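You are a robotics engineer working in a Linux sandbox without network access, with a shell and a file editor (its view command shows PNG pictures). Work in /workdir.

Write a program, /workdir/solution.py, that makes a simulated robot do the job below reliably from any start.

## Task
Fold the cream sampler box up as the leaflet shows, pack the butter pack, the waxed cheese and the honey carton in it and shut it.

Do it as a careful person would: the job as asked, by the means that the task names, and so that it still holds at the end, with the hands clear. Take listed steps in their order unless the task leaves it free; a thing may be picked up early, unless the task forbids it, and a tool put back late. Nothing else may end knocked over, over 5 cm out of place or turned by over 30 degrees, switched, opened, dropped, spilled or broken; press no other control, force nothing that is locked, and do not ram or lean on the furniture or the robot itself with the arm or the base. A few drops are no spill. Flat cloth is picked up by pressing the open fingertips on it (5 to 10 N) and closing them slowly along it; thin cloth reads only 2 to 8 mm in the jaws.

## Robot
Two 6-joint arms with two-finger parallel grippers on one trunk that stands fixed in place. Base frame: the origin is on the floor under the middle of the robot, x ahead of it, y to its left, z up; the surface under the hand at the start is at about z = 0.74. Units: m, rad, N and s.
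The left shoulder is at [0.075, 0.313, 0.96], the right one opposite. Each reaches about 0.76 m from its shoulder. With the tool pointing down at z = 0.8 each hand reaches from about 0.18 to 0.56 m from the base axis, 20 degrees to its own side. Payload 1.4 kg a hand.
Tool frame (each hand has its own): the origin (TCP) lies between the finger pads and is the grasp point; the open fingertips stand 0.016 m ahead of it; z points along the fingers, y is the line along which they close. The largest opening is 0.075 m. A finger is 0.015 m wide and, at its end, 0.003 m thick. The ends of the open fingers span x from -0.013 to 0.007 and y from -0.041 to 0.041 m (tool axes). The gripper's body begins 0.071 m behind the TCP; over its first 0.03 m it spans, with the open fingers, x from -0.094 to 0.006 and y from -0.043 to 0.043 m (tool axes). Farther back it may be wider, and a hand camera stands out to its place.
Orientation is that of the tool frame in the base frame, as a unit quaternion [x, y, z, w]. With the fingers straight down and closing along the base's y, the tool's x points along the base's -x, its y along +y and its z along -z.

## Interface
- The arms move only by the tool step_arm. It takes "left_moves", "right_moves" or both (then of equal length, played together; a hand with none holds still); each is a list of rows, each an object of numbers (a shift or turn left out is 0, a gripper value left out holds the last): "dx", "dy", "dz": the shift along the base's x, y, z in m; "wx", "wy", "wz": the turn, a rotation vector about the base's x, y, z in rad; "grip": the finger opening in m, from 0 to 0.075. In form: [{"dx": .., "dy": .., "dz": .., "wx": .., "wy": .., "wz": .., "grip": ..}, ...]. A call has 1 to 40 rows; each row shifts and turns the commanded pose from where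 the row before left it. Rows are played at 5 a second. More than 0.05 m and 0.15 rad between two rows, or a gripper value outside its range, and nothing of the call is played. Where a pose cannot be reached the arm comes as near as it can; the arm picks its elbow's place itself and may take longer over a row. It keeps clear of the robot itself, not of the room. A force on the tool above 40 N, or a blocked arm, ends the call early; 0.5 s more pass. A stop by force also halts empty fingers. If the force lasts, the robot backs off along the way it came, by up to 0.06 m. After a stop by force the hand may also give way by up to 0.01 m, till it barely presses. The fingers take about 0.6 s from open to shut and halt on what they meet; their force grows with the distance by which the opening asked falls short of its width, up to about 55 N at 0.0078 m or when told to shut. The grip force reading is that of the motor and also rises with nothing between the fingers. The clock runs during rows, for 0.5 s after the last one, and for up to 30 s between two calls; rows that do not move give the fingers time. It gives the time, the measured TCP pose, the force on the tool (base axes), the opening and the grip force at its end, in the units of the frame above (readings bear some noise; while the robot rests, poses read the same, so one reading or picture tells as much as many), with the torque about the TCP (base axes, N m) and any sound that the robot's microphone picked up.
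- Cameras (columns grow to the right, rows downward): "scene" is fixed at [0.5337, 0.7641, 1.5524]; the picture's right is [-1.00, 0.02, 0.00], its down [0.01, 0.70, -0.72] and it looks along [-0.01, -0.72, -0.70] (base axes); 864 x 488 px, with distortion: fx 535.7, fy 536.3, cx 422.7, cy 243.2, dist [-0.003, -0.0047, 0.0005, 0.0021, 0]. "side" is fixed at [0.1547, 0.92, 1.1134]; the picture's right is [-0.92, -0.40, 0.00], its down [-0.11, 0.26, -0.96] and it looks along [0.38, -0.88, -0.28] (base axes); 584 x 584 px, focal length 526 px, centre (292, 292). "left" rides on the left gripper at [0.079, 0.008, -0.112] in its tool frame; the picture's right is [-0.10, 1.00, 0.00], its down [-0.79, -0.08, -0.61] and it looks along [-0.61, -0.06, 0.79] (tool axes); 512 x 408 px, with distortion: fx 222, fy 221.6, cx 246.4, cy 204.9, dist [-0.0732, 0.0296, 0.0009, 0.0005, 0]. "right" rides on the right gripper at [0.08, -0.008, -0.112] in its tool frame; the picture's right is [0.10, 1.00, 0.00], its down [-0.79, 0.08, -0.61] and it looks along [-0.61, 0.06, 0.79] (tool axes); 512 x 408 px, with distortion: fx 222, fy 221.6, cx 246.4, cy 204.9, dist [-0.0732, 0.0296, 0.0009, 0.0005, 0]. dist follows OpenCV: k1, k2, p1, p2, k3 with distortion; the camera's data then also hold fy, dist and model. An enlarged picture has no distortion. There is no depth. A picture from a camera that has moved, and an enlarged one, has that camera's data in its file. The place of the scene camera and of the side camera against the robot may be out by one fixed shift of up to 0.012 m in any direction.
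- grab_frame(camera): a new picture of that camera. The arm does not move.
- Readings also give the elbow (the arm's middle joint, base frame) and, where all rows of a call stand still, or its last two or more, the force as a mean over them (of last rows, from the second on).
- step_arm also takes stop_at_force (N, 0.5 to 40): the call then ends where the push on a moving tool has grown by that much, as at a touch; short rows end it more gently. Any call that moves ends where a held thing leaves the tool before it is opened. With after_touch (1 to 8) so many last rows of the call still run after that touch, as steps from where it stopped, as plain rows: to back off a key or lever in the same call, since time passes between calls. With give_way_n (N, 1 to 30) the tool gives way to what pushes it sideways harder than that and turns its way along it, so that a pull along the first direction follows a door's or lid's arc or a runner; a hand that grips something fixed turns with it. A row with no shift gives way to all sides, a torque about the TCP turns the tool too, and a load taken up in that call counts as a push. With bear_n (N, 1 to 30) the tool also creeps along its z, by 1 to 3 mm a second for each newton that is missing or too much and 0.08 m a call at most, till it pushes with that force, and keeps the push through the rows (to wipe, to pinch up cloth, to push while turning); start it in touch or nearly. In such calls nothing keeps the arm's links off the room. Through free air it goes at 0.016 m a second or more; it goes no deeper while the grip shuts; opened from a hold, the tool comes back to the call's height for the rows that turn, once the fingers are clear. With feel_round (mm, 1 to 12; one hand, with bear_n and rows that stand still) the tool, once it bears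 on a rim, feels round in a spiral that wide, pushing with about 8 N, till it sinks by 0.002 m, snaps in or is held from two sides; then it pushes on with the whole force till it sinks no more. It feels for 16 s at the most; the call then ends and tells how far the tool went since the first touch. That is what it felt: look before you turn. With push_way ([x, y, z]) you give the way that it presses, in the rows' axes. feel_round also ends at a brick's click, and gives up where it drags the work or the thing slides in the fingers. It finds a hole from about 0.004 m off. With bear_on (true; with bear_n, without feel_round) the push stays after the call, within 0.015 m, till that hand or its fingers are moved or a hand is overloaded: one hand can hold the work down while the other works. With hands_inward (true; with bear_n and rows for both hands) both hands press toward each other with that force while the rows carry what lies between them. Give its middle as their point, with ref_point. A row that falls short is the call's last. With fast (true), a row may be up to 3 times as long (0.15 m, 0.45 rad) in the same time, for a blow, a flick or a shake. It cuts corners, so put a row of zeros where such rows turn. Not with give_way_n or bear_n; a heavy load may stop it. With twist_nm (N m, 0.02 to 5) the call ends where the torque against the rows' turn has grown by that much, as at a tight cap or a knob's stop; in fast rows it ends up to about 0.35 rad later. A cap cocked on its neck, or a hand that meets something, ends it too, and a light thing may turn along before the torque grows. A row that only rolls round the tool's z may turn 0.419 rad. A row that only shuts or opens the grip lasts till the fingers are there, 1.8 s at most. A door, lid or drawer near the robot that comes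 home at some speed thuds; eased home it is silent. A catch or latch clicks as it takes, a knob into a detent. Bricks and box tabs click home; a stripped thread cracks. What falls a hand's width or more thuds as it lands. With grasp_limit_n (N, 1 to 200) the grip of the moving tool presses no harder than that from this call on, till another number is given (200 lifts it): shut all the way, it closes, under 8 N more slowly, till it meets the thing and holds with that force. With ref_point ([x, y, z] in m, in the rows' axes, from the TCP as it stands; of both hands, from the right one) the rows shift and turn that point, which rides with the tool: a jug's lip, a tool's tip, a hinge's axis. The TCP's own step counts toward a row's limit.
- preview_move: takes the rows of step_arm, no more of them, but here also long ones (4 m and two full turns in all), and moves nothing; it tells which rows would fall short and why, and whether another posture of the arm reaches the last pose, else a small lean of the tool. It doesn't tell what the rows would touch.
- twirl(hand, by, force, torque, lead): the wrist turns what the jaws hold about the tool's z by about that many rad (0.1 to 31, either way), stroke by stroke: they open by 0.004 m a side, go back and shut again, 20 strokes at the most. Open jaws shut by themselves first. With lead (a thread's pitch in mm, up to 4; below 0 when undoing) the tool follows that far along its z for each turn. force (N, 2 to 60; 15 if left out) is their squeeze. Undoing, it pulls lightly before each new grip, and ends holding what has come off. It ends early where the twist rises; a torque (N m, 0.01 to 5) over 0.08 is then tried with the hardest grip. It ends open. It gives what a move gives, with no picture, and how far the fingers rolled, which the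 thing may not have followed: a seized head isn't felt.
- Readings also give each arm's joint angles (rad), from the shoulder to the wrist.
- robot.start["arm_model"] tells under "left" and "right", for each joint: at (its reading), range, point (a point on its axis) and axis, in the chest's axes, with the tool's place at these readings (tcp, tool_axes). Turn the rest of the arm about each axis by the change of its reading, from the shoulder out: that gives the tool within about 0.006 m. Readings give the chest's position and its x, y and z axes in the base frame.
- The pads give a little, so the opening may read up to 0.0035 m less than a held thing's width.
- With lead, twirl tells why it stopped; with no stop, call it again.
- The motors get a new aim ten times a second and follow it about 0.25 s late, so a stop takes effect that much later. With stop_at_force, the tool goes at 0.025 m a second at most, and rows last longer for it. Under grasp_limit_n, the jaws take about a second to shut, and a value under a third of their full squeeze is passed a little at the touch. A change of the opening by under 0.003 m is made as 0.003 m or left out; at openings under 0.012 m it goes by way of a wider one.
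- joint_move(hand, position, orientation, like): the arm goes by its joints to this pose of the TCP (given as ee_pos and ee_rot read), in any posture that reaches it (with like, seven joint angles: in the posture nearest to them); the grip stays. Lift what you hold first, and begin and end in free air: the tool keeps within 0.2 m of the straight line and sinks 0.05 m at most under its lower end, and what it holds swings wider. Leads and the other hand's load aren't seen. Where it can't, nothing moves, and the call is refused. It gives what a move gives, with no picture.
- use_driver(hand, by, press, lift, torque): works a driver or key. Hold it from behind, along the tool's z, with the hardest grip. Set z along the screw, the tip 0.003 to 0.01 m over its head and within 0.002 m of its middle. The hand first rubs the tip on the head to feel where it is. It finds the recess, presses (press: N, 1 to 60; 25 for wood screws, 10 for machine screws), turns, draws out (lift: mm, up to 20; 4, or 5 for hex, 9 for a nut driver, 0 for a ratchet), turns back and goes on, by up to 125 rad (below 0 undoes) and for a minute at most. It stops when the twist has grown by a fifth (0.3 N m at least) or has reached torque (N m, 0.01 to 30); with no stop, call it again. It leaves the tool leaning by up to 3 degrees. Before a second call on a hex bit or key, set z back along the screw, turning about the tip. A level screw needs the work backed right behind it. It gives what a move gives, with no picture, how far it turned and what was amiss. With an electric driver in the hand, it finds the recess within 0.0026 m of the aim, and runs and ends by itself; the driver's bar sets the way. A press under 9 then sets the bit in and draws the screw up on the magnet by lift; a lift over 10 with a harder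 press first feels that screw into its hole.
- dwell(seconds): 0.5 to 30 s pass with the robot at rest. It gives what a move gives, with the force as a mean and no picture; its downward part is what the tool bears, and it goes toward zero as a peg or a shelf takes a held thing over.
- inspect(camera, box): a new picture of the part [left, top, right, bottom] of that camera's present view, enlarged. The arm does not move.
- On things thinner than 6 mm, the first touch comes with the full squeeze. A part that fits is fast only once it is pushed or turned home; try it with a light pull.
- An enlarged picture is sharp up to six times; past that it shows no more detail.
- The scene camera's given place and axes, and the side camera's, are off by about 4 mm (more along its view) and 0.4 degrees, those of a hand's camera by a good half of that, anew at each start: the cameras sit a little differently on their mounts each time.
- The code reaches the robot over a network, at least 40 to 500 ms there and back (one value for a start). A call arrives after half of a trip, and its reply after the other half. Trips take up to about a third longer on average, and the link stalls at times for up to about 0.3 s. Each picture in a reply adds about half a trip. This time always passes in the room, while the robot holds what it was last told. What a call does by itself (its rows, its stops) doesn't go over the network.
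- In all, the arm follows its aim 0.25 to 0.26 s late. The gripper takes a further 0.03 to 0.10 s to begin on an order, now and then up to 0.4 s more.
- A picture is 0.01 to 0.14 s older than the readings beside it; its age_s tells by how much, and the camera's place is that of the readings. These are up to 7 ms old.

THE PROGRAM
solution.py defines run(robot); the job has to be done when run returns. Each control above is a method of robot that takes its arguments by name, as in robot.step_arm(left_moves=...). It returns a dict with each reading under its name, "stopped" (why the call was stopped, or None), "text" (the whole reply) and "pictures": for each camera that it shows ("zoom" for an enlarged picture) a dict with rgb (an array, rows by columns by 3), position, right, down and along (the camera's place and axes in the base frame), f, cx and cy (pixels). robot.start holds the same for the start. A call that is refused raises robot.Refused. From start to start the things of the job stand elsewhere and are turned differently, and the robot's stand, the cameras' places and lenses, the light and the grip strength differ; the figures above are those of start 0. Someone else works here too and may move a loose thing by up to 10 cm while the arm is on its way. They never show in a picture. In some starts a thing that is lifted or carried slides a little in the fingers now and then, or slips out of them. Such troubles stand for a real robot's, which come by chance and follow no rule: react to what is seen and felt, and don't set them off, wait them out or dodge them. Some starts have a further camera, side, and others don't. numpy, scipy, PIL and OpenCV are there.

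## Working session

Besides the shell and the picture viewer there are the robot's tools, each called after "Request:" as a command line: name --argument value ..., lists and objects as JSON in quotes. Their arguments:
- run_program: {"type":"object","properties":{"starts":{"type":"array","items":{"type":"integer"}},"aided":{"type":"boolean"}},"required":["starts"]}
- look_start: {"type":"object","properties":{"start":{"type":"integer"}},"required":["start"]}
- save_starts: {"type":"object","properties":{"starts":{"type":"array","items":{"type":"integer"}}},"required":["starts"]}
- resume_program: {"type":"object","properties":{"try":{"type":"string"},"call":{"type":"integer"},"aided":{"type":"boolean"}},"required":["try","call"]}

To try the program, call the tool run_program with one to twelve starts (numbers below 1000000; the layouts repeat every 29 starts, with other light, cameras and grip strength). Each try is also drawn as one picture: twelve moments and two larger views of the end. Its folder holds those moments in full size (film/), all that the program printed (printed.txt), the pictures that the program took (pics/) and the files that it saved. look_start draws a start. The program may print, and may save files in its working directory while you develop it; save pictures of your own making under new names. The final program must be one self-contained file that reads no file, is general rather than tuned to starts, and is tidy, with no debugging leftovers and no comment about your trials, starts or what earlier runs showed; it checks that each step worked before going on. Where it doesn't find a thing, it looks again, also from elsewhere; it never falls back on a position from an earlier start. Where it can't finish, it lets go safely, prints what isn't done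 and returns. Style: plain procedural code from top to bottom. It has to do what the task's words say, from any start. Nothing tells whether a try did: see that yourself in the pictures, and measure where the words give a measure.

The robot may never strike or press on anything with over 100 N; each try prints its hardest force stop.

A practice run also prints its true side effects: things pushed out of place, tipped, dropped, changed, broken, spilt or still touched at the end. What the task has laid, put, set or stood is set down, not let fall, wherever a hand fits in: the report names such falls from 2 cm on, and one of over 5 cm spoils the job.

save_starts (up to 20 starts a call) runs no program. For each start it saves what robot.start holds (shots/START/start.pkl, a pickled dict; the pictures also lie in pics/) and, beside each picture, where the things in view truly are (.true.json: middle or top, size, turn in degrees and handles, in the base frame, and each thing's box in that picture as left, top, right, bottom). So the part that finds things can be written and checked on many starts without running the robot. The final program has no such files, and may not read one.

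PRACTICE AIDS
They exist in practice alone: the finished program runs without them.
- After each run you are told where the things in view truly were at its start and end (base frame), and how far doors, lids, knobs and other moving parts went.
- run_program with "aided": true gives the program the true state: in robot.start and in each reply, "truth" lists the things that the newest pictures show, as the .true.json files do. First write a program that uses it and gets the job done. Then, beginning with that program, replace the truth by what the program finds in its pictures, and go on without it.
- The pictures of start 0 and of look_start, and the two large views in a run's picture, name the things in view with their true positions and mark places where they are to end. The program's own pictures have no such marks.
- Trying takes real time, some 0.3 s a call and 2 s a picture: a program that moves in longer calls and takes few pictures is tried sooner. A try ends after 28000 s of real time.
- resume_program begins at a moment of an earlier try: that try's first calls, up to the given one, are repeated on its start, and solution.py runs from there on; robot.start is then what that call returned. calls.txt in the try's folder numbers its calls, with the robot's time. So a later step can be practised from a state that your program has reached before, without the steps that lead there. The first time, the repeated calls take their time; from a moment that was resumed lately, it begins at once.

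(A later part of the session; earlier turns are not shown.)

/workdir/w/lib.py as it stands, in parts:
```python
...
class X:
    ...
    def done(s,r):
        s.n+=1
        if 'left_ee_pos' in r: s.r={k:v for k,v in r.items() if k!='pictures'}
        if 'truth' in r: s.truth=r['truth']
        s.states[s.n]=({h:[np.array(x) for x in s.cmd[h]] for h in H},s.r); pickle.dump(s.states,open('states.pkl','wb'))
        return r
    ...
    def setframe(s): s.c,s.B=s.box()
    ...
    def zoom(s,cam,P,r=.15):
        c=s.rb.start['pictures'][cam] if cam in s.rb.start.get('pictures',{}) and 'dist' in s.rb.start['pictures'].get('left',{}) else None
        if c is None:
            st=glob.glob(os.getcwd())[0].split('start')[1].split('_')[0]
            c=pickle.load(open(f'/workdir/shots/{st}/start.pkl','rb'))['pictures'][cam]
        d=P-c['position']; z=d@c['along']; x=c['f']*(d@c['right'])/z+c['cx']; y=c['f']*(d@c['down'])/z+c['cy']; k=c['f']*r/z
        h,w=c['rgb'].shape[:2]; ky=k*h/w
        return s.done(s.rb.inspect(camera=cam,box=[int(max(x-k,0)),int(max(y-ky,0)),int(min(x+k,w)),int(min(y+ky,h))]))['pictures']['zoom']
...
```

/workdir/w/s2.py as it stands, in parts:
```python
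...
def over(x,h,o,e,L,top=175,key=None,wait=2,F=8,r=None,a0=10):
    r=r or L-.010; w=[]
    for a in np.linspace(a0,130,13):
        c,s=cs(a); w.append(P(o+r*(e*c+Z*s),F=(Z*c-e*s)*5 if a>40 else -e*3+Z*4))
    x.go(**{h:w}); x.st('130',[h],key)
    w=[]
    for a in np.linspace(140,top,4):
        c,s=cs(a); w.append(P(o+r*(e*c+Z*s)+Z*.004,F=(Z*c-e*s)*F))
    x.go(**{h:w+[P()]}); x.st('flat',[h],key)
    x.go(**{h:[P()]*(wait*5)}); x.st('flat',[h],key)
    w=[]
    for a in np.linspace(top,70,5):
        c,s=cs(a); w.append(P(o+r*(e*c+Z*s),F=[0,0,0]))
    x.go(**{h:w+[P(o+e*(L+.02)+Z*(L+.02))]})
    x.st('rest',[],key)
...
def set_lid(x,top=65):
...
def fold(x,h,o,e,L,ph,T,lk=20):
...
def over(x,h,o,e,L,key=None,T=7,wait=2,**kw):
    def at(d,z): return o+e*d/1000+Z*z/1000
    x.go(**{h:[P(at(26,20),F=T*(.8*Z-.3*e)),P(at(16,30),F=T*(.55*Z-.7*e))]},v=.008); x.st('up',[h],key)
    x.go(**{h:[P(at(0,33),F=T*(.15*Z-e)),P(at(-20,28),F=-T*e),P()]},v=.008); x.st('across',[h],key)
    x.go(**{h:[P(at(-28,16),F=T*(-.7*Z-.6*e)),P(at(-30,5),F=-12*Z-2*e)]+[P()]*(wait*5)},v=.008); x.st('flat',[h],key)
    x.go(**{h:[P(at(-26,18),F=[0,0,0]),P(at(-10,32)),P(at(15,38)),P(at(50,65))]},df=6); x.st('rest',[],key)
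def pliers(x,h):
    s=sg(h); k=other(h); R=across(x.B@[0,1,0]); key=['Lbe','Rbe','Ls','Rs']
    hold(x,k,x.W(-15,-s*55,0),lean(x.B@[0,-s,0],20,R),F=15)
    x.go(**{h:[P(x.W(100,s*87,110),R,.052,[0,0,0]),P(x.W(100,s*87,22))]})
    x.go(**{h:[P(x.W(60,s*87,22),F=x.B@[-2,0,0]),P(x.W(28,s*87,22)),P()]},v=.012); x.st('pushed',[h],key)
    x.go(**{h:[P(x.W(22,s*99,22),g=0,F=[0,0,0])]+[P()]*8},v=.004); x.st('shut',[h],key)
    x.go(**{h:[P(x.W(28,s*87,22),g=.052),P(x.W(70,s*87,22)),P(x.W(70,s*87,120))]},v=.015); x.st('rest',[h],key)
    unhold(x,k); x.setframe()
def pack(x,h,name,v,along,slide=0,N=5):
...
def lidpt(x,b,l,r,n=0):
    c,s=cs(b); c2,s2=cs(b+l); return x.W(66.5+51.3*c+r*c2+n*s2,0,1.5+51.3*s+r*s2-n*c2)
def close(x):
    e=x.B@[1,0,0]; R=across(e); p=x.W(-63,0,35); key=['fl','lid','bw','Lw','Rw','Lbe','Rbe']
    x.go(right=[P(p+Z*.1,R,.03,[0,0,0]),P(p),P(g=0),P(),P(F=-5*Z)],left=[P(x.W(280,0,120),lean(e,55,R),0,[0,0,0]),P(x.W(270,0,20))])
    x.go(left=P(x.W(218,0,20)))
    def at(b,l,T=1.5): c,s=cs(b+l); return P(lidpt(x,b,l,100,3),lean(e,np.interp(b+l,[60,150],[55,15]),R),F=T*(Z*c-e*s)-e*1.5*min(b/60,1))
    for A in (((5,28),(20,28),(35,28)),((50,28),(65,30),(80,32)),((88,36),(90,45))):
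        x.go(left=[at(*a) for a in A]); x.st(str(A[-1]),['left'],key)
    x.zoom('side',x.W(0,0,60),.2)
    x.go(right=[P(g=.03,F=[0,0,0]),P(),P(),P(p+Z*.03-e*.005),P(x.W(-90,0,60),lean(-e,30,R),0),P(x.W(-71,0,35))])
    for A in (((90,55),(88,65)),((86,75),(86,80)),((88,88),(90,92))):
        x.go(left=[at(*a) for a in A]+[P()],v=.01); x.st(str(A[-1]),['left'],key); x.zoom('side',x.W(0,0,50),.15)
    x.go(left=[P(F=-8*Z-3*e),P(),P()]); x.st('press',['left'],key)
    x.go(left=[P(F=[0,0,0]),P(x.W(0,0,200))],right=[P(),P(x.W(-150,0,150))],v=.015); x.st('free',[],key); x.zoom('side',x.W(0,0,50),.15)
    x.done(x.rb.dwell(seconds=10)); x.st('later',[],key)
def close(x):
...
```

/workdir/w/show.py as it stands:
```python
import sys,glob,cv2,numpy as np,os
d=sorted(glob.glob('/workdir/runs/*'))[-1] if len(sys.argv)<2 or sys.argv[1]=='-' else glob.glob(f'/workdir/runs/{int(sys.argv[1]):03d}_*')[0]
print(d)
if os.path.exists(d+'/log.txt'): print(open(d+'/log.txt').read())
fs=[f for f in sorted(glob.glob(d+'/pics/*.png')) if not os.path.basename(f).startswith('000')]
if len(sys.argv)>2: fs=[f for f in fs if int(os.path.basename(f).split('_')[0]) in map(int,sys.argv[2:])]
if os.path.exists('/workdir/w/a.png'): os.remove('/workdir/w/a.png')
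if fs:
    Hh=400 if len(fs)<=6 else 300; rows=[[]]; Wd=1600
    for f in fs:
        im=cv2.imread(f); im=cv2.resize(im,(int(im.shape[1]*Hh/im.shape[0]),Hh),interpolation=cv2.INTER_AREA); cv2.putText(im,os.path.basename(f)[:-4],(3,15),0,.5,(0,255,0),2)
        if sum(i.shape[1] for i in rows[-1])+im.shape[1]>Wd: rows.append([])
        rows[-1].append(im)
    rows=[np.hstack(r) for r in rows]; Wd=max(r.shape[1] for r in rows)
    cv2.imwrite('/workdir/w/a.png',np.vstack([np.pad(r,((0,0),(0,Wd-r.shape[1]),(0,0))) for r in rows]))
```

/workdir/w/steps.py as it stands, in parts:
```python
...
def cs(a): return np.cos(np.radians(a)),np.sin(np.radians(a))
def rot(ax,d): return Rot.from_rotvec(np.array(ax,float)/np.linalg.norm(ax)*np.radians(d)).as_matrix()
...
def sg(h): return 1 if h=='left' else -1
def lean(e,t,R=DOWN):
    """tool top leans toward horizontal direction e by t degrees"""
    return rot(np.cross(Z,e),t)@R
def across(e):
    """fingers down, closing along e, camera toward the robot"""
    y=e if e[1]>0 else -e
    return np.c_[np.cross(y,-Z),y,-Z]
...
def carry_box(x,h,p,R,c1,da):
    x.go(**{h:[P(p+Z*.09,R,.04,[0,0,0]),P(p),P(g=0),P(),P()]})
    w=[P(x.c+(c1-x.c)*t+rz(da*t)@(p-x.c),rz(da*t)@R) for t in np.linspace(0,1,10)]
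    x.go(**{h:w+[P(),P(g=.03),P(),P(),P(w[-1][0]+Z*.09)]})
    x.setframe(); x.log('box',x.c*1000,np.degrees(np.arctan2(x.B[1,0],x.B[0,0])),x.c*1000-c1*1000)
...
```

```bash
cd /workdir; python w/show.py
```

```text
/workdir/runs/052_start0
201 pre: box[-77.3   4. ] -2 L tip[127.5  -1.9  36. ] err[ 0.9  1.9 -1.4] F[ 0.1 -2.7 -2. ] w0 fl=91 lid=31 Rw=99 Lw=97 Lbe=94 Rbe=96
202 (30, 60, 40, 1, 3): box[-77.3   4. ] -2 L tip[95.5  0.8 76.4] err[ 6.4 -0.8 -9.3] F[ 0.4 -0.8 -1.2] w0 fl=91 lid=44 Lw=97 Rw=99 bw=4 Lbe=94 Rbe=96
203 (88, 45, 40, 2): box[-133.6    7. ] -3 L tip[31.6  2.7 79. ] err[-0.4 -2.7  5. ] F[1.4 2.2 0.6] w0 lid=46 fl=91 Lw=97 Rw=99 bw=5 Lbe=94 Rbe=96
205 re: box[-133.6    7. ] -3 L tip[  1.8   4.5 117.7] err[ 2.2 -4.5  2.1] F[3.  4.3 0.8] w0 fl=100 lid=30 Lw=97 Rw=99 Lbe=94 Rbe=96
207 (88, 65): box[-133.6    7. ] -3 L tip[-17.2   2.9  88.4] err[-0.8 -2.9  5.6] F[1.7 0.4 0. ] w0 lid=30 fl=100 Lw=97 Rw=99 Lbe=94 Rbe=96
209 (86, 80): box[-133.6    7. ] -3 L tip[-22.8   3.2  69.5] err[-0.8 -3.2  6.6] F[0.1 0.4 0.7] w0 lid=30 fl=100 Lw=97 Rw=99 Lbe=94 Rbe=96
211 (90, 92): box[-133.6    7. ] -3 L tip[-23.7   3.3  44.3] err[-6.8 -3.3  8.5] F[1.8 0.7 0.2] w0 lid=30 fl=100 Lw=97 Lbe=94 Rw=99 Rbe=96
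213 press: box[-134.5    7. ] -3 L tip[-20.9   4.   30.6] err[-9.7 -4.  22.2] F[ 1.3 -1.3  2.1] w0 lid=25 fl=100 Lw=97 Lbe=94 Rw=99 Rbe=96
  * right hand out of reach, approached as far as the arm can row 9 (row 9: joint 4 at its end (1 is at the shoulder); short by 0.011 m and 0.0 rad)
```

View /workdir/w/a.png

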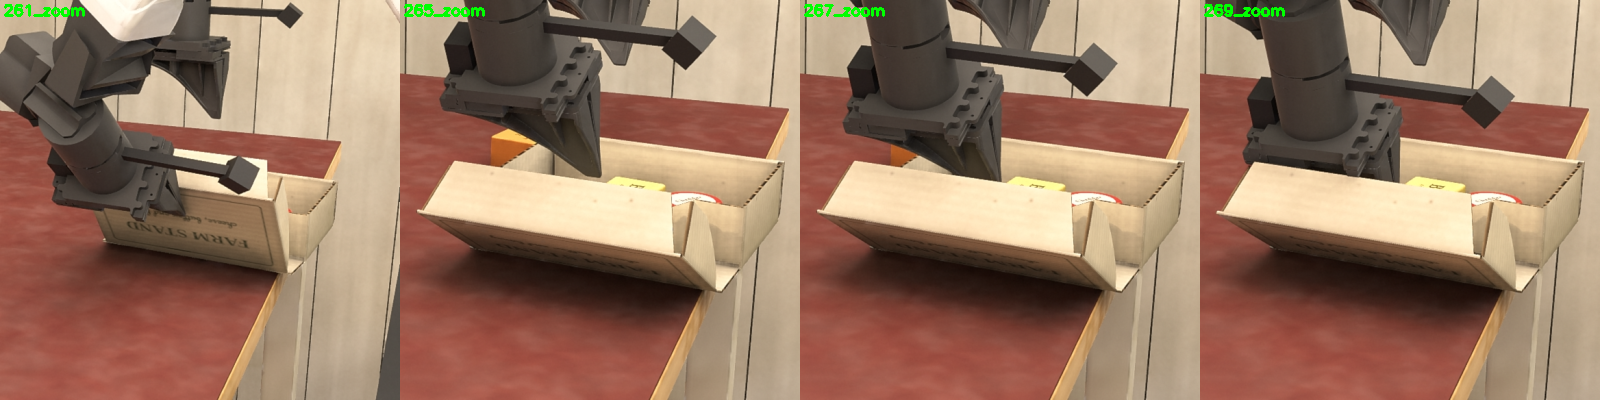

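```bash
cd /workdir
cat > solution.py <<'E'
import sys; sys.path.insert(0,'/workdir/w')
from s2 import *
def run(robot):
    x=X(robot,(50,192)); x.setframe()
    pack(x,'right','honey',-66,True,8,15)
    close(x)
E
sed -i 's/P(x.W(-150,0,150))\],v=.015)/P(x.W(-120,0,120))],v=.015)/' w/s2.py
```

```text
(no output)
```

Request:
resume_program --try "050_start0" --call 192 --aided true

```text
start 0: the program ran to its end; ended at 483 s after 24 calls; force stops 0; side effects: none; picture: runs/053_start0/film.png
truly, at the start (base frame, m): cream sampler box middle [0.39, 0.058, 0.741], turned -91.0 degrees; butter pack middle [0.53, 0.231, 0.756], turned 123.0 degrees; cream sampler box inside top [0.392, 0.058, 0.743], turned -91.0 degrees; waxed cheese middle [0.478, 0.353, 0.756], turned -108.0 degrees; honey carton middle [0.494, -0.32, 0.756], turned 81.0 degrees; cream sampler box right front ear middle [0.295, -0.067, 0.741], turned to -0.0 degrees (shut 90.0, open 0.0); cream sampler box right side middle [0.387, -0.069, 0.741], turned to 0.0 degrees (shut 90.0, open 0.0); cream sampler box front wall middle [0.298, 0.06, 0.741], turned to -0.0 degrees (shut 90.0, open 0.0); cream sampler box wall top middle [0.269, 0.061, 0.741], turned to -0.0 degrees (shut 90.0, open 0.0); cream sampler box right back ear middle [0.479, -0.07, 0.741], turned to 0.0 degrees (shut 90.0, open 0.0); cream sampler box inner wall middle [0.241, 0.061, 0.741], turned to -0.0 degrees (shut 90.0, open 0.0); cream sampler box back wall middle [0.482, 0.056, 0.741], turned to -0.0 degrees (shut 90.0, open 0.0); cream sampler box right lid wing middle [0.57, -0.061, 0.741], turned to 0.0 degrees (shut 90.0, open 0.0); cream sampler box left front ear middle [0.3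, 0.187, 0.741], turned to -0.0 degrees (shut 90.0, open 0.0); cream sampler box left side middle [0.393, 0.185, 0.741], turned to 0.0 degrees (shut 90.0, open 0.0); cream sampler box lid middle [0.569, 0.055, 0.741], turned to -0.0 degrees (shut 90.0, open 0.0)
truly, at the end (base frame, m): cream sampler box middle [0.369, -0.091, 0.741], turned -4.0 degrees; butter pack middle [0.378, -0.071, 0.759], turned 83.0 degrees; cream sampler box inside top [0.369, -0.09, 0.743], turned -4.0 degrees; waxed cheese middle [0.314, -0.097, 0.759], turned -100.0 degrees; honey carton middle [0.437, -0.113, 0.759], turned 79.0 degrees; cream sampler box lid flap middle [0.375, -0.003, 0.886], turned to 82.8 degrees (shut 90.0, open 0.0); cream sampler box wall top middle [0.365, -0.155, 0.793], turned to 87.7 degrees (shut 90.0, open 0.0); cream sampler box front wall middle [0.365, -0.158, 0.767], turned to 89.4 degrees (shut 90.0, open 0.0); cream sampler box inner wall middle [0.366, -0.151, 0.768], turned to 91.5 degrees (shut 90.0, open 0.0); cream sampler box lid middle [0.376, 0.02, 0.823], turned to 69.1 degrees (shut 90.0, open 0.0); cream sampler box right front ear middle [0.438, -0.159, 0.767], turned to 89.6 degrees (shut 90.0, open 0.0); cream sampler box left lid wing middle [0.281, 0.007, 0.825], turned to 97.5 degrees (shut 90.0, open 0.0); cream sampler box right lid wing middle [0.469, -0.004, 0.825], turned to 99.4 degrees (shut 90.0, open 0.0); cream sampler box left side middle [0.268, -0.085, 0.767], turned to 90.0 degrees (shut 90.0, open 0.0); cream sampler box right side middle [0.471, -0.098, 0.767], turned to 89.1 degrees (shut 90.0, open 0.0); cream sampler box left back ear middle [0.3, -0.029, 0.767], turned to 101.2 degrees (shut 90.0, open 0.0)
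truly, parts that move: cream sampler box right front ear turns from 90 (shut) to 0 (open) degrees: -0 at the start, -0 to 89.6 on the way, 89.6 at the end; cream sampler box right side turns from 90 (shut) to 0 (open) degrees: 0 at the start, 0 to 89.2 on the way, 89.1 at the end; cream sampler box front wall turns from 90 (shut) to 0 (open) degrees: -0 at the start, -0 to 90.5 on the way, 89.4 at the end; cream sampler box wall top turns from 90 (shut) to 0 (open) degrees: -0 at the start, -0 to 89.8 on the way, 87.7 at the end; cream sampler box right back ear turns from 90 (shut) to 0 (open) degrees: 0 at the start, 0 to 158.8 on the way, 95.9 at the end; cream sampler box inner wall turns from 90 (shut) to 0 (open) degrees: -0 at the start, -0 to 92 on the way, 91.5 at the end; cream sampler box back wall turns from 90 (shut) to 0 (open) degrees: -0 at the start, -0 to 53.1 on the way, 42.1 at the end; cream sampler box right lid wing turns from 90 (shut) to 0 (open) degrees: 0 at the start, 0 to 160 on the way, 99.4 at the end
```

```bash
cd /workdir; python w/show.py
```

```text
/workdir/runs/053_start0
honey -9.0 -3.0
195 grip: box[0. 0.] 0 R tip[-263.9 -139.    12.8] err[-0.2 -0.  -0.8] F[ 0.4 -0.3 -0.5] w54 
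  w -0.5 [ -0.6 -65.1  69. ] [  3.1 -65.   67.4]
  at [ -0.6 -65.1  19. ] 87.0
201 pre: box[-3.  -0.2] 0 L tip[132.5  -1.7  38. ] err[-4.1  1.7 -3.4] F[3.2 4.4 3.7] w0 lid=60 fl=91 Rw=99 Lw=98 Rbe=96 Lbe=96
202 (30, 60, 40, 1, 3): box[-3.  -0.2] 0 L tip[99.3 -1.2 77. ] err[ 2.6  1.2 -9.9] F[1.5 3.5 1.2] w0 lid=92 fl=91 bw=11 Rw=99 Lw=98 Rbe=96 Lbe=96
203 (88, 45, 40, 2): box[-15.9  -2.8] 0 L tip[37.1 -1.3 82. ] err[-5.9  1.3  2. ] F[5.5 4.1 2.2] w0 lid=102 bw=41 fl=91 Rw=137 Lw=116 Rbe=128 Lbe=154
205 re: box[-15.9  -2.8] 0 L tip[  9.4   1.3 118.6] err[-5.4 -1.3  1.2] F[4.1 0.1 0.5] w0 lid=83 fl=91 Rw=126 Lw=111 bw=53 Rbe=129 Lbe=152
207 (88, 65): box[-41.9  -2.2] -1 L tip[-20.3  -0.6 101.4] err[ 2.2  0.6 -7.4] F[ 0.7 -0.8  3. ] w0 lid=101 fl=82 Rw=136 Lw=115 bw=41 Rbe=129
209 (86, 80): box[-41.9  -2.2] -1 L tip[-27.4  -0.   84.9] err[ 3.7  0.  -8.8] F[0.9 0.5 2.9] w0 fl=82 lid=115 bw=38 Rw=152 Lw=115 Rbe=131 Lbe=163
211 (90, 92): box[-41.9  -2.2] -1 L tip[-31.1  -0.1  76.4] err[  0.6   0.1 -23.6] F[3.6 2.2 8.6] w0 fl=82 lid=120 bw=38 Rw=160 Lw=109 Rbe=135 Lbe=171
213 press: box[-41.9  -2.2] -1 L tip[-35.3   0.4  72.5] err[  4.7  -0.4 -19.6] F[ 4.3  1.6 11.7] w0 fl=83 lid=120 bw=42 Rw=142 Lw=110 Rbe=159 Lbe=172
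214 free: box[-41.9  -2.2] -1 fl=83 lid=69 Lw=98 Rw=99 Lbe=101 Rbe=96
216 later: box[-41.9  -2.2] -1 fl=83 lid=69 Lw=98 Rw=99 Lbe=101 Rbe=96
```

View /workdir/w/a.png

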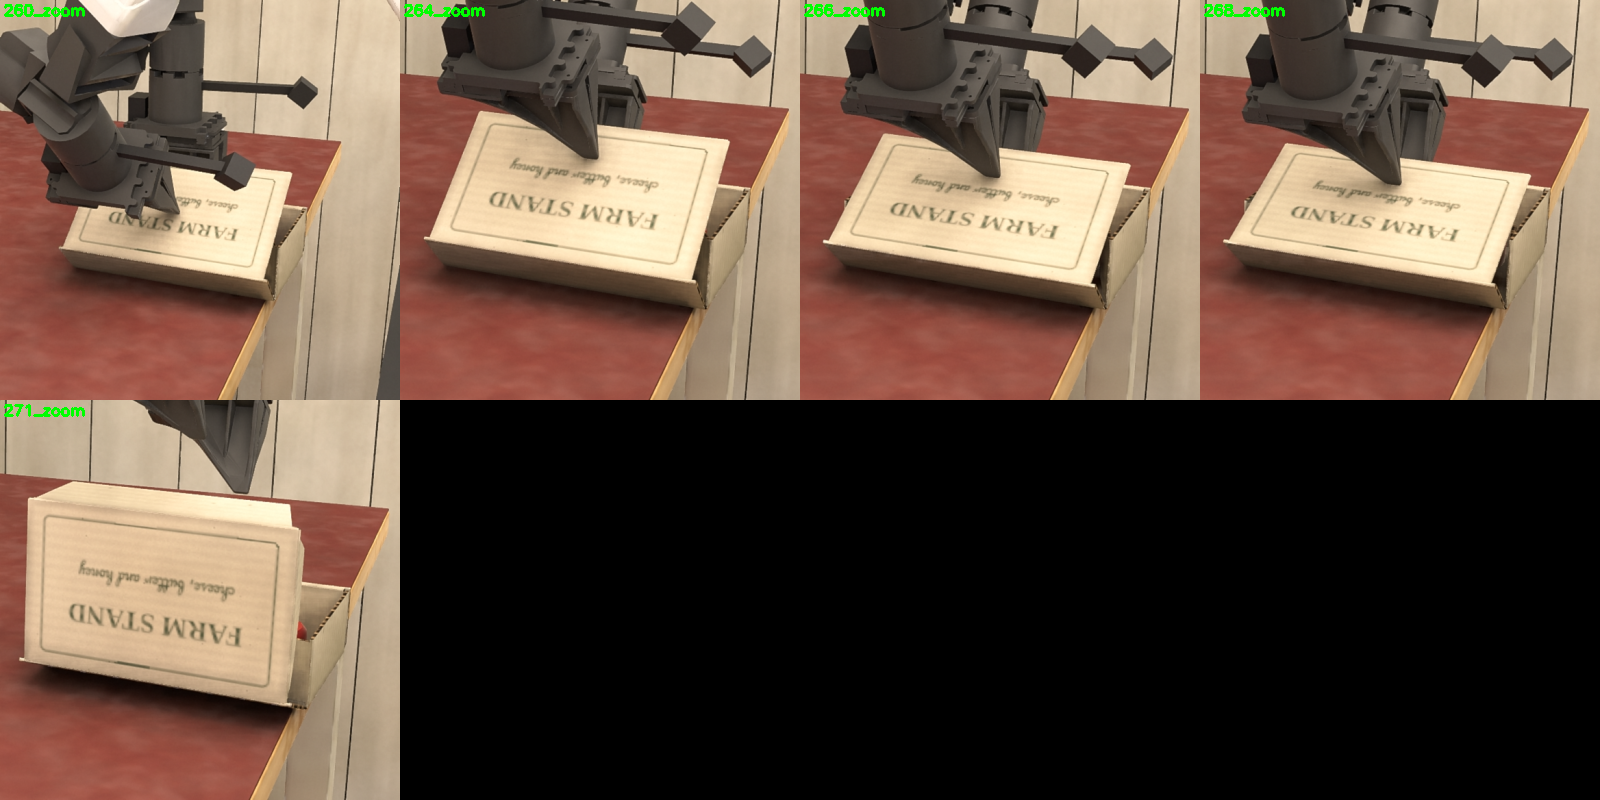

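```bash
cd /workdir
cat >> w/s2.py <<'E'
def tilt_tray(x,top=58):
    e=x.B@[1,0,0]; R=across(e); p=x.W(-63,0,35); key=['fl','lid','bw']; o=x.W(66.5,0,1.5); ax=np.cross(Z,e)
    x.go(right=[P(p+Z*.1,R,.03,[0,0,0]),P(p),P(g=0),P(),P(F=-5*Z)],left=[P(x.W(190,0,150),lean(e,15,R),0,[0,0,0]),P(x.W(178,0,50))])
    x.go(left=[P(x.W(182,0,10),F=-3*Z),P(x.W(182,0,3),F=-15*Z)],v=.01); x.st('held',H,key)
    def at(a,F=3): Q=rot(ax,a); return P(o+Q@(p-o),Q@R,F=Q@Z*F*.3-Z*F)
    x.go(right=[at(a) for a in np.linspace(5,top,8)]+[P()]*3); x.st('top',H,key); x.zoom('side',x.W(60,0,60),.22)
    x.go(right=[at(a,0) for a in np.linspace(top,30,4)])
    x.go(right=[at(a,0) for a in (30,20,10,0,0)],left=[P(F=[0,0,0]),P(x.W(180,0,40)),P(x.W(165,0,80)),P(x.W(140,0,130)),P(x.W(140,0,180))],v=.02,df=8); x.st('rest',[],key)
def close(x):
    e=x.B@[1,0,0]; R=across(e); p=x.W(-63,0,35); key=['fl','lid','bw','Lw','Rw','Lbe','Rbe']; d=-e*.012; r=55
    x.go(right=[P(F=-5*Z)],left=[P(x.W(280,0,190),lean(e,55,R),0,[0,0,0]),P(x.W(240,0,40))])
    def at(b,l,r,T=1.5,U=0,t=55): c,s=cs(b+l); return P(lidpt(x,b,l,r,3)+d,lean(e,t,R),F=T*(Z*c-e*s)-U*e)
    x.go(left=[at(22,15,r,0)]); x.st('pre',['left'],key)
    for A in (((35,20,r),(50,22,r)),((65,25,r,2),(80,28,r,2),(90,30,r,2,1))):
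        x.go(left=[at(*a) for a in A],right=P(F=-5*Z+2*e),v=.015); x.st(str(A[-1]),['left'],key)
    x.zoom('side',x.W(0,0,60),.2)
    x.go(left=at(60,22,r,0),right=P(F=[0,0,0])); x.setframe()
    x.go(right=[P(g=.03,F=[0,0,0]),P(),P(),P(p+Z*.04),P(x.W(-62,0,65),lean(-e,35,R),0),P(x.W(-62,0,54),F=-3*Z),P(F=-15*Z)],v=.015)
    for A in (((75,25),(90,30),(90,42)),((90,55),(90,65)),((90,72),(90,78)),((90,85),(90,93))):
        x.go(left=[at(*a,r,2.5,2,t=np.interp(a[1],[30,70],[55,30])) for a in A]+[P()],right=P(F=-15*Z+2*e),v=.01); x.st(str(A[-1]),H,key); x.zoom('side',x.W(0,0,50),.15)
    x.go(left=[P(F=-12*Z-4*e),P(),P()]); x.st('press',['left'],key)
    x.go(left=[P(F=[0,0,0]),P(x.W(20,0,180))],right=[P(F=[0,0,0]),P(x.W(-120,0,120))],v=.015,df=8); x.st('free',[],key); x.zoom('side',x.W(0,0,50),.15)
    x.done(x.rb.dwell(seconds=10)); x.st('later',[],key)
E
cat > solution.py <<'E'
import sys; sys.path.insert(0,'/workdir/w')
from s2 import *
def run(robot):
    x=X(robot,(49,178)); x.setframe()
    tilt_tray(x); x.setframe()
    close(x)
E
```

```text
(no output)
```

Request:
resume_program --try "049_start0" --call 178 --aided true

```text
start 0: the program crashed; ended at 399 s after 3 calls; force stops 0; side effects: sampler front is still touched; sampler inner is still touched; sampler lid is still touched; picture: runs/054_start0/film.png
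truly, at the start (base frame, m): cream sampler box middle [0.39, 0.058, 0.741], turned -91.0 degrees; butter pack middle [0.53, 0.231, 0.756], turned 123.0 degrees; cream sampler box inside top [0.392, 0.058, 0.743], turned -91.0 degrees; waxed cheese middle [0.478, 0.353, 0.756], turned -108.0 degrees; honey carton middle [0.494, -0.32, 0.756], turned 81.0 degrees; cream sampler box right front ear middle [0.295, -0.067, 0.741], turned to -0.0 degrees (shut 90.0, open 0.0); cream sampler box right side middle [0.387, -0.069, 0.741], turned to 0.0 degrees (shut 90.0, open 0.0); cream sampler box front wall middle [0.298, 0.06, 0.741], turned to -0.0 degrees (shut 90.0, open 0.0); cream sampler box wall top middle [0.269, 0.061, 0.741], turned to -0.0 degrees (shut 90.0, open 0.0); cream sampler box right back ear middle [0.479, -0.07, 0.741], turned to 0.0 degrees (shut 90.0, open 0.0); cream sampler box inner wall middle [0.241, 0.061, 0.741], turned to -0.0 degrees (shut 90.0, open 0.0); cream sampler box back wall middle [0.482, 0.056, 0.741], turned to -0.0 degrees (shut 90.0, open 0.0); cream sampler box right lid wing middle [0.57, -0.061, 0.741], turned to 0.0 degrees (shut 90.0, open 0.0); cream sampler box left front ear middle [0.3, 0.187, 0.741], turned to -0.0 degrees (shut 90.0, open 0.0); cream sampler box left side middle [0.393, 0.185, 0.741], turned to 0.0 degrees (shut 90.0, open 0.0); cream sampler box lid middle [0.569, 0.055, 0.741], turned to -0.0 degrees (shut 90.0, open 0.0)
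truly, at the end (base frame, m): cream sampler box middle [0.37, -0.037, 0.794], turned -3.0 degrees; butter pack middle [0.356, 0.387, 0.756], turned 95.0 degrees; cream sampler box inside top [0.37, -0.035, 0.795], turned -3.0 degrees; waxed cheese middle [0.475, 0.369, 0.756], turned -124.0 degrees; honey carton middle [0.494, -0.32, 0.756], turned 81.0 degrees; cream sampler box wall top middle [0.369, -0.062, 0.871], turned to 88.5 degrees (shut 90.0, open 0.0); cream sampler box lid middle [0.378, 0.129, 0.741], turned to 19.8 degrees (shut 90.0, open 0.0); cream sampler box inner wall middle [0.368, -0.074, 0.848], turned to 92.0 degrees (shut 90.0, open 0.0); cream sampler box front wall middle [0.368, -0.079, 0.852], turned to 90.5 degrees (shut 90.0, open 0.0); cream sampler box lid flap middle [0.38, 0.189, 0.763], turned to 91.2 degrees (shut 90.0, open 0.0); cream sampler box right front ear middle [0.44, -0.08, 0.85], turned to 90.0 degrees (shut 90.0, open 0.0); cream sampler box left lid wing middle [0.283, 0.136, 0.76], turned to 97.5 degrees (shut 90.0, open 0.0); cream sampler box right lid wing middle [0.471, 0.127, 0.76], turned to 99.3 degrees (shut 90.0, open 0.0); cream sampler box back wall middle [0.374, 0.043, 0.75], turned to 12.7 degrees (shut 90.0, open 0.0); cream sampler box left side middle [0.269, -0.019, 0.816], turned to 90.3 degrees (shut 90.0, open 0.0); cream sampler box right side middle [0.472, -0.028, 0.816], turned to 89.2 degrees (shut 90.0, open 0.0)
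truly, parts that move: cream sampler box right front ear turns from 90 (shut) to 0 (open) degrees: -0 at the start, -0 to 90 on the way, 90 at the end; cream sampler box right side turns from 90 (shut) to 0 (open) degrees: 0 at the start, 0 to 89.3 on the way, 89.2 at the end; cream sampler box front wall turns from 90 (shut) to 0 (open) degrees: -0 at the start, -0 to 90.5 on the way, 90.5 at the end; cream sampler box wall top turns from 90 (shut) to 0 (open) degrees: -0 at the start, -0 to 88.5 on the way, 88.5 at the end; cream sampler box right back ear turns from 90 (shut) to 0 (open) degrees: 0 at the start, 0 to 95.8 on the way, 95.8 at the end; cream sampler box inner wall turns from 90 (shut) to 0 (open) degrees: -0 at the start, -0 to 92.1 on the way, 92 at the end; cream sampler box back wall turns from 90 (shut) to 0 (open) degrees: -0 at the start, -0.9 to 12.7 on the way, 12.7 at the end; cream sampler box right lid wing turns from 90 (shut) to 0 (open) degrees: 0 at the start, 0 to 99.3 on the way, 99.3 at the end
Traceback (most recent call last):
  File "solution.py", line 5, in run
    tilt_tray(x); x.setframe()
    ~~~~~~~~~^^^
  File "/workdir/w/s2.py", line 134, in tilt_tray
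    x.go(right=[at(a) for a in np.linspace(5,top,8)]+[P()]*3); x.st('top',H,key); x.zoom('side',x.W(60,0,60),.22)
    ~~~~^^^^^^^^^^^^^^^^^^^^^^^^^^^^^^^^^^^^^^^^^^^^^^^^^^^^^
  File "/workdir/w/lib.py", line 103, in go
    if r['stopped'] or any('reach' in k for k in r): raise RuntimeError('stopped')
                                                     ^^^^^^^^^^^^^^^^^^^^^^^^^^^^^
RuntimeError: stopped
```

```bash
cd /workdir; python w/show.py
```

```text
/workdir/runs/054_start0
180 held: box[-1.  -0.1] 0 L tip[184.6   1.4   2. ] err[-2.6 -1.4  1. ] F[-1.8  2.  15.6] w0 R tip[-62.2  -0.9  36.9] err[-0.8  0.9 -1.9] F[-0.1 -0.8  4.3] w9 lid=1 fl=91 bw=-1
  UNREACH right 0.166 [-19.9   0.  103.7] [0.8 0.9 1.  1.5 2.  0.9]
  * right hand out of reach, approached as far as the arm can row 13 (row 13: the arm would meet the other arm; short by 0.008 m and 0.052 rad)
```

View /workdir/w/a.png

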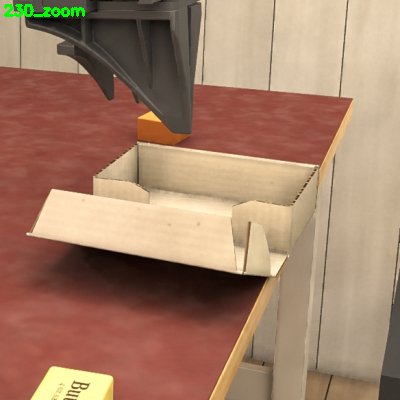

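```bash
cd /workdir
cat >> w/s2.py <<'E'
def close(x):
    e=x.B@[1,0,0]; R=across(e); p=x.W(-63,0,35); key=['fl','lid','bw','Lw','Rw','Lbe','Rbe']; d=-e*.010; r=70
    x.go(right=[P(p+Z*.1,R,.03,[0,0,0]),P(p),P(g=0),P(),P(F=-5*Z)],left=[P(x.W(290,0,120),lean(e,55,R),0,[0,0,0]),P(x.W(280,0,22))])
    x.go(left=P(x.W(195,0,18)))
    def at(b,l,r,T=1.5,U=0,t=55): c,s=cs(b+l); return P(lidpt(x,b,l,r,3)+d,lean(e,t,R),F=T*(Z*c-e*s)-U*e)
    for A in (((20,0,90,1),(35,0,80,1),(50,0,r,1)),((65,0,r),(80,0,r),(90,10,r,2),(90,25,r,3))):
        x.go(left=[at(*a) for a in A],right=P(F=-5*Z+2*e),v=.015); x.st(str(A[-1]),['left'],key)
    x.zoom('side',x.W(0,0,60),.2)
    x.go(left=at(55,10,r,0),right=P(F=[0,0,0])); x.setframe()
    x.go(right=[P(g=.03,F=[0,0,0]),P(),P(),P(p+Z*.04),P(x.W(-62,0,65),lean(-e,35,R),0),P(x.W(-62,0,54),F=-3*Z),P(F=-15*Z)],v=.015)
    for A in (((75,15),(90,25),(90,42)),((90,55),(90,65)),((90,72),(90,78)),((90,85),(90,93))):
        x.go(left=[at(*a,r,2,1.5,t=np.interp(a[1],[30,70],[55,30])) for a in A]+[P()],right=P(F=-15*Z+2*e),v=.01); x.st(str(A[-1]),H,key); x.zoom('side',x.W(0,0,50),.15)
    x.go(left=[P(F=-12*Z-4*e),P(),P()]); x.st('press',['left'],key)
    x.go(left=[P(F=[0,0,0]),P(x.W(20,0,180))],right=[P(F=[0,0,0]),P(x.W(-120,0,120))],v=.015,df=8); x.st('free',[],key); x.zoom('side',x.W(0,0,50),.15)
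    x.done(x.rb.dwell(seconds=10)); x.st('later',[],key)
E
cat > solution.py <<'E'
import sys; sys.path.insert(0,'/workdir/w')
from s2 import *
def run(robot):
    x=X(robot,(39,105)); x.setframe()
    x.sync('left',x.W(100,170,130),DOWN); x.sync('right',x.W(100,-170,130),DOWN)
    for h in H: pliers(x,h)
    def toB():
        x.go(left=P(np.array([.3,.35,.95]),DOWN))
        carry_box(x,'right',x.W(-25,-101.5,26),x.B@DOWN,np.array([.37,-.05,.74]),90-np.degrees(np.arctan2(x.B[1,0],x.B[0,0])))
    toB()
    set_lid(x,55)
    fold(x,'left',x.W(240,0,0),x.B@[1,0,0],.0415,x.W(170,0,0),6.5,25)
    x.go(left=P(np.array([.3,.35,.95]),DOWN))
    carry_box(x,'right',x.W(-25,-101.5,26),x.B@DOWN,np.array([.29,0,.74]),-89)
    for h in H:
        s=sg(h); fold(x,h,x.W(190,s*97.3,0),x.B@[0,s,0],.042,x.W(172,-s*35,0),6,15)
    toB(); x.st('end',[])
    close(x)
E
python - <<'E'
import re
s=open('/workdir/w/s2.py').read()
s=s.replace("x.st('up',[h],key)","None").replace("x.st('flat',[h],key)","None")
open('/workdir/w/s2.py','w').write(s)
E
```

```text
(no output)
```

Request:
resume_program --try "039_start0" --call 105 --aided true

```text
start 0: the program ran to its end; ended at 427 s after 82 calls; force stops 0; side effects: none; picture: runs/055_start0/film.png
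truly, at the start (base frame, m): cream sampler box middle [0.39, 0.058, 0.741], turned -91.0 degrees; butter pack middle [0.53, 0.231, 0.756], turned 123.0 degrees; cream sampler box inside top [0.392, 0.058, 0.743], turned -91.0 degrees; waxed cheese middle [0.478, 0.353, 0.756], turned -108.0 degrees; honey carton middle [0.494, -0.32, 0.756], turned 81.0 degrees; cream sampler box right front ear middle [0.295, -0.067, 0.741], turned to -0.0 degrees (shut 90.0, open 0.0); cream sampler box right side middle [0.387, -0.069, 0.741], turned to 0.0 degrees (shut 90.0, open 0.0); cream sampler box front wall middle [0.298, 0.06, 0.741], turned to -0.0 degrees (shut 90.0, open 0.0); cream sampler box wall top middle [0.269, 0.061, 0.741], turned to -0.0 degrees (shut 90.0, open 0.0); cream sampler box right back ear middle [0.479, -0.07, 0.741], turned to 0.0 degrees (shut 90.0, open 0.0); cream sampler box inner wall middle [0.241, 0.061, 0.741], turned to -0.0 degrees (shut 90.0, open 0.0); cream sampler box back wall middle [0.482, 0.056, 0.741], turned to -0.0 degrees (shut 90.0, open 0.0); cream sampler box right lid wing middle [0.57, -0.061, 0.741], turned to 0.0 degrees (shut 90.0, open 0.0); cream sampler box left front ear middle [0.3, 0.187, 0.741], turned to -0.0 degrees (shut 90.0, open 0.0); cream sampler box left side middle [0.393, 0.185, 0.741], turned to 0.0 degrees (shut 90.0, open 0.0); cream sampler box lid middle [0.569, 0.055, 0.741], turned to -0.0 degrees (shut 90.0, open 0.0)
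truly, at the end (base frame, m): cream sampler box middle [0.36, -0.256, 0.741], turned -3.0 degrees; butter pack middle [0.356, 0.387, 0.756], turned 95.0 degrees; cream sampler box inside top [0.36, -0.254, 0.743], turned -3.0 degrees; waxed cheese middle [0.475, 0.369, 0.756], turned -124.0 degrees; honey carton middle [0.494, -0.32, 0.756], turned 81.0 degrees; cream sampler box lid flap middle [0.371, -0.068, 0.862], turned to 97.9 degrees (shut 90.0, open 0.0); cream sampler box lid middle [0.369, -0.099, 0.809], turned to 7.3 degrees (shut 90.0, open 0.0); cream sampler box back wall middle [0.365, -0.168, 0.755], turned to 32.6 degrees (shut 90.0, open 0.0); cream sampler box right back ear middle [0.437, -0.199, 0.767], turned to 94.7 degrees (shut 90.0, open 0.0); cream sampler box left back ear middle [0.29, -0.191, 0.767], turned to 94.7 degrees (shut 90.0, open 0.0); cream sampler box right lid wing middle [0.463, -0.114, 0.825], turned to 97.0 degrees (shut 90.0, open 0.0); cream sampler box left lid wing middle [0.274, -0.104, 0.825], turned to 97.4 degrees (shut 90.0, open 0.0); cream sampler box wall top middle [0.357, -0.32, 0.793], turned to 87.6 degrees (shut 90.0, open 0.0); cream sampler box right side middle [0.462, -0.262, 0.767], turned to 89.2 degrees (shut 90.0, open 0.0); cream sampler box left side middle [0.259, -0.25, 0.767], turned to 89.2 degrees (shut 90.0, open 0.0); cream sampler box inner wall middle [0.357, -0.316, 0.768], turned to 91.6 degrees (shut 90.0, open 0.0)
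truly, parts that move: cream sampler box right front ear turns from 90 (shut) to 0 (open) degrees: -0 at the start, -0 to 89.6 on the way, 89.6 at the end; cream sampler box right side turns from 90 (shut) to 0 (open) degrees: 0 at the start, 0 to 89.5 on the way, 89.2 at the end; cream sampler box front wall turns from 90 (shut) to 0 (open) degrees: -0 at the start, -0 to 90.5 on the way, 89.4 at the end; cream sampler box wall top turns from 90 (shut) to 0 (open) degrees: -0 at the start, -0 to 90.3 on the way, 87.6 at the end; cream sampler box right back ear turns from 90 (shut) to 0 (open) degrees: 0 at the start, 0 to 172.1 on the way, 94.7 at the end; cream sampler box inner wall turns from 90 (shut) to 0 (open) degrees: -0 at the start, -0 to 92.2 on the way, 91.6 at the end; cream sampler box back wall turns from 90 (shut) to 0 (open) degrees: -0 at the start, -1.1 to 90.7 on the way, 32.6 at the end; cream sampler box right lid wing turns from 90 (shut) to 0 (open) degrees: 0 at the start, 0 to 172 on the way, 97 at the end
```

```bash
cd /workdir; python w/show.py | cut -c1-190
```

```text
/workdir/runs/055_start0
sync left [ 0.  -0.1 -0.2  0.  -0.2 -0.2] []
sync right [ 0.  -0.5  0.5 -0.3  0.1  0. ] []
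111 pushed: box[0. 0.] 0 L tip[17.5 90.8 20.7] err[10.5 -3.8  1.3] F[ 0.9 -1.1  0.1] w52 Lbe=157 Ls=89 Rs=89 Rbe=62
112 shut: box[4. 0.] -2 tilt2 L tip[25.6 87.1 22.2] err[-3.6 11.9 -0.2] F[ 1.2 -3.  -0.6] w9 Lbe=172 Ls=91 Rs=89 Rbe=62
113 rest: box[3. 0.] -2 L tip[ 67.4  86.7 116.9] err[2.6 0.3 3.1] F[-0.7  0.7 -1.1] w51 Rs=89 Rbe=62 Lbe=96 Ls=91
118 pushed: box[0. 0.] 0 R tip[ 15.2 -91.5  21.1] err[12.8  4.5  0.9] F[ 1.5  1.1 -1.3] w52 Rs=89 Rbe=148 Ls=90 Lbe=96
119 shut: box[0. 0.] 0 R tip[ 16.5 -95.4  20.6] err[ 5.5 -3.6  1.4] F[1.  2.3 0.1] w10 Rs=90 Rbe=172 Ls=90 Lbe=96
120 rest: box[0. 0.] 0 R tip[ 68.4 -86.5 116.7] err[ 1.6 -0.5  3.3] F[-0.3 -1.  -0.9] w52 Ls=90 Lbe=96 Rbe=96 Rs=90
box [370. -56. 740.] 89.00000000000001 [ 0. -6.  0.]
126 lifted: box[1. 0.] 0 tilt6 bw=-1
128 down: box[-4.  -2.1] 0 tilt1 L tip[257.9  -0.2  32.4] err[-1.3  0.2  1.1] F[ 2.3 -2.7 -1.4] w0 R tip[-64.4  -0.4  36.9] err[ 1.4  0.4 -1.9] F[-2.2  4.4  7.9] w9 fl=1 lid=7
129 top: box[-4.  -2.1] 0 tilt1 L tip[178.2  -0.7 155.9] err[-1.   0.7  2.2] F[ 1.3 -1.  -0.8] w0 R tip[-63.9  -0.   37. ] err[ 0.9  0.  -2. ] F[-0.8  2.7  6.3] w9 fl=3 lid=13
131 rest: box[-4.  -2.1] 0 fl=1 bw=15
132 free: box[0. 0.] 0 fl=1
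136 held: box[1. 0.] 0 tilt14 L tip[272.4   0.2   4.1] err[-3.9 -0.2  2.9] F[ 1.1 -0.8 -0.6] w0 R tip[163.1   2.2   0.6] err[ 6.9 -2.2  2.4] F[ 0.9 -0.8 20.8] w0 fl=25 bw=14
138 across: box[1. 0.] 0 tilt14 L tip[214.1   1.8  31. ] err[ 5.9 -1.8 -3. ] F[ 3.7 -0.5  1. ] w0 fl=136 bw=14
140 rest: box[1. 0.] 0 tilt14 bw=14 fl=97
141 free: box[-1. -0.] 0 fl=97 bw=14
box [299.  -2. 740.] 0.0 [ 9. -2.  0.]
149 held: box[ 0. -1.] 1 tilt13 L tip[190.5 128.9   6.8] err[-0.5 -2.6  0.2] F[0.  0.4 0.5] w0 R tip[169.1 -36.8  -0.5] err[2.9 1.8 3.5] F[-2.1 -0.5 18.9] w0 Lw=23 Rw=2 fl=97 bw=13
151 across: box[ 0. -1.] 1 tilt13 L tip[189.1  70.6  30.4] err[ 0.9  6.7 -2.4] F[2.1 3.5 0.3] w0 Lw=140 Rw=2 fl=97 bw=13
153 rest: box[ 0. -1.] 1 tilt13 Rw=2 Lw=98 fl=97 bw=13
154 free: box[-2. -1.] 1 Lw=98 fl=96 Rw=2 bw=13
159 held: box[1. 2.] -1 tilt13 L tip[170.8  35.4   1.3] err[ 1.2 -0.4  1.7] F[-0.6 -1.  18.3] w0 R tip[ 189.1 -131.4    2.4] err[0.9 5.1 4.6] F[-0.7 -1.  -1.3] w0 Rw=17 Lw=98 fl=96 bw=13
161 across: box[1. 2.] -1 tilt13 R tip[188.3 -65.9  35.5] err[  1.7 -11.4  -7.5] F[-4.2 -3.2  1.2] w0 Rw=128 Lw=98 fl=96 bw=13
163 rest: box[1. 2.] -1 tilt13 Lw=98 Rw=97 fl=96 bw=13
164 free: box[-1.  2.] -1 Rw=97 Lw=98 fl=96 bw=13
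box [371. -59. 740.] 89.00000000000001 [ 1. -9.  0.]
168 end: box[0. 0.] 0 Rs=89 wt=88 Rbe=95 iw=91 fw=89 bw=13 Lfe=90 Rw=97 Lbe=95 Ls=89 lid=-1
171 (50, 0, 70, 1): box[-2. -0.] 0 tilt1 L tip[138.1  -2.5  95.7] err[-1.4  2.5 -3.2] F[ 1.9 -1.7 -1.2] w0 lid=10 fl=96 Rw=97 Lw=98 bw=43
172 (90, 25, 70, 3): box[-2. -0.] 0 tilt1 L tip[ 33.2   0.4 117.5] err[-3.6 -0.4 -0. ] F[3.3 0.9 1.2] w0 lid=25 fl=96 bw=91 Rw=97 Lw=98 Rbe=95 Lbe=95
176 (90, 42): box[-130.1    3.7] -3 L tip[  7.6   0.6 109.5] err[ 4.3 -0.6 -2.7] F[ 1.7  2.  -0.5] w0 R tip[-83.5  14.   19.1] err[ 21.5 -14.   34.9] F[-0.5  0.1  1. ] w0 lid=9 fl=96 bw=48 L
178 (90, 65): box[-150.1    5.4] -3 L tip[-9.5  0.  85.6] err[ 3.9 -0.  -0.5] F[1.7 1.1 0.5] w0 R tip[-83.5  14.   19.1] err[ 21.5 -14.   34.9] F[-0.   0.6  0.1] w0 lid=10 bw=49 Lbe=95 fl=96
180 (90, 78): box[-157.1    5.3] -3 L tip[-13.4   0.5  70.5] err[ 2.  -0.5 -0.2] F[ 2.  -0.7  0.8] w0 R tip[-83.5  14.1  19.1] err[ 21.5 -14.1  34.9] F[-0.   0.5  1.1] w0 bw=48 lid=9 Lbe=95 
182 (90, 93): box[-172.1    6. ] -4 L tip[-14.   -1.3  57.6] err[ 0.5  1.3 -5.5] F[0.8 0.8 2.3] w0 R tip[-84.8  13.7  18.3] err[ 22.8 -13.7  35.7] F[-0.3  0.1  1.5] w0 bw=40 lid=11 Lbe=95 fl
184 press: box[-193.1    6.6] -2 tilt8 L tip[ 6.4  7.6 17.4] err[-20.   -7.6  34.8] F[ 1.8 -2.3  1.9] w0 bw=31 lid=11 Lbe=95 fl=117 Rbe=95 Lw=97 Rw=97
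185 free: box[-195.2    7.6] -2 fl=98 lid=7 bw=33 Rbe=95 Lbe=95 Rw=97 Lw=97
187 later: box[-195.2    7.6] -2 fl=98 lid=7 bw=33 Rbe=95 Lbe=95 Rw=97 Lw=97
```

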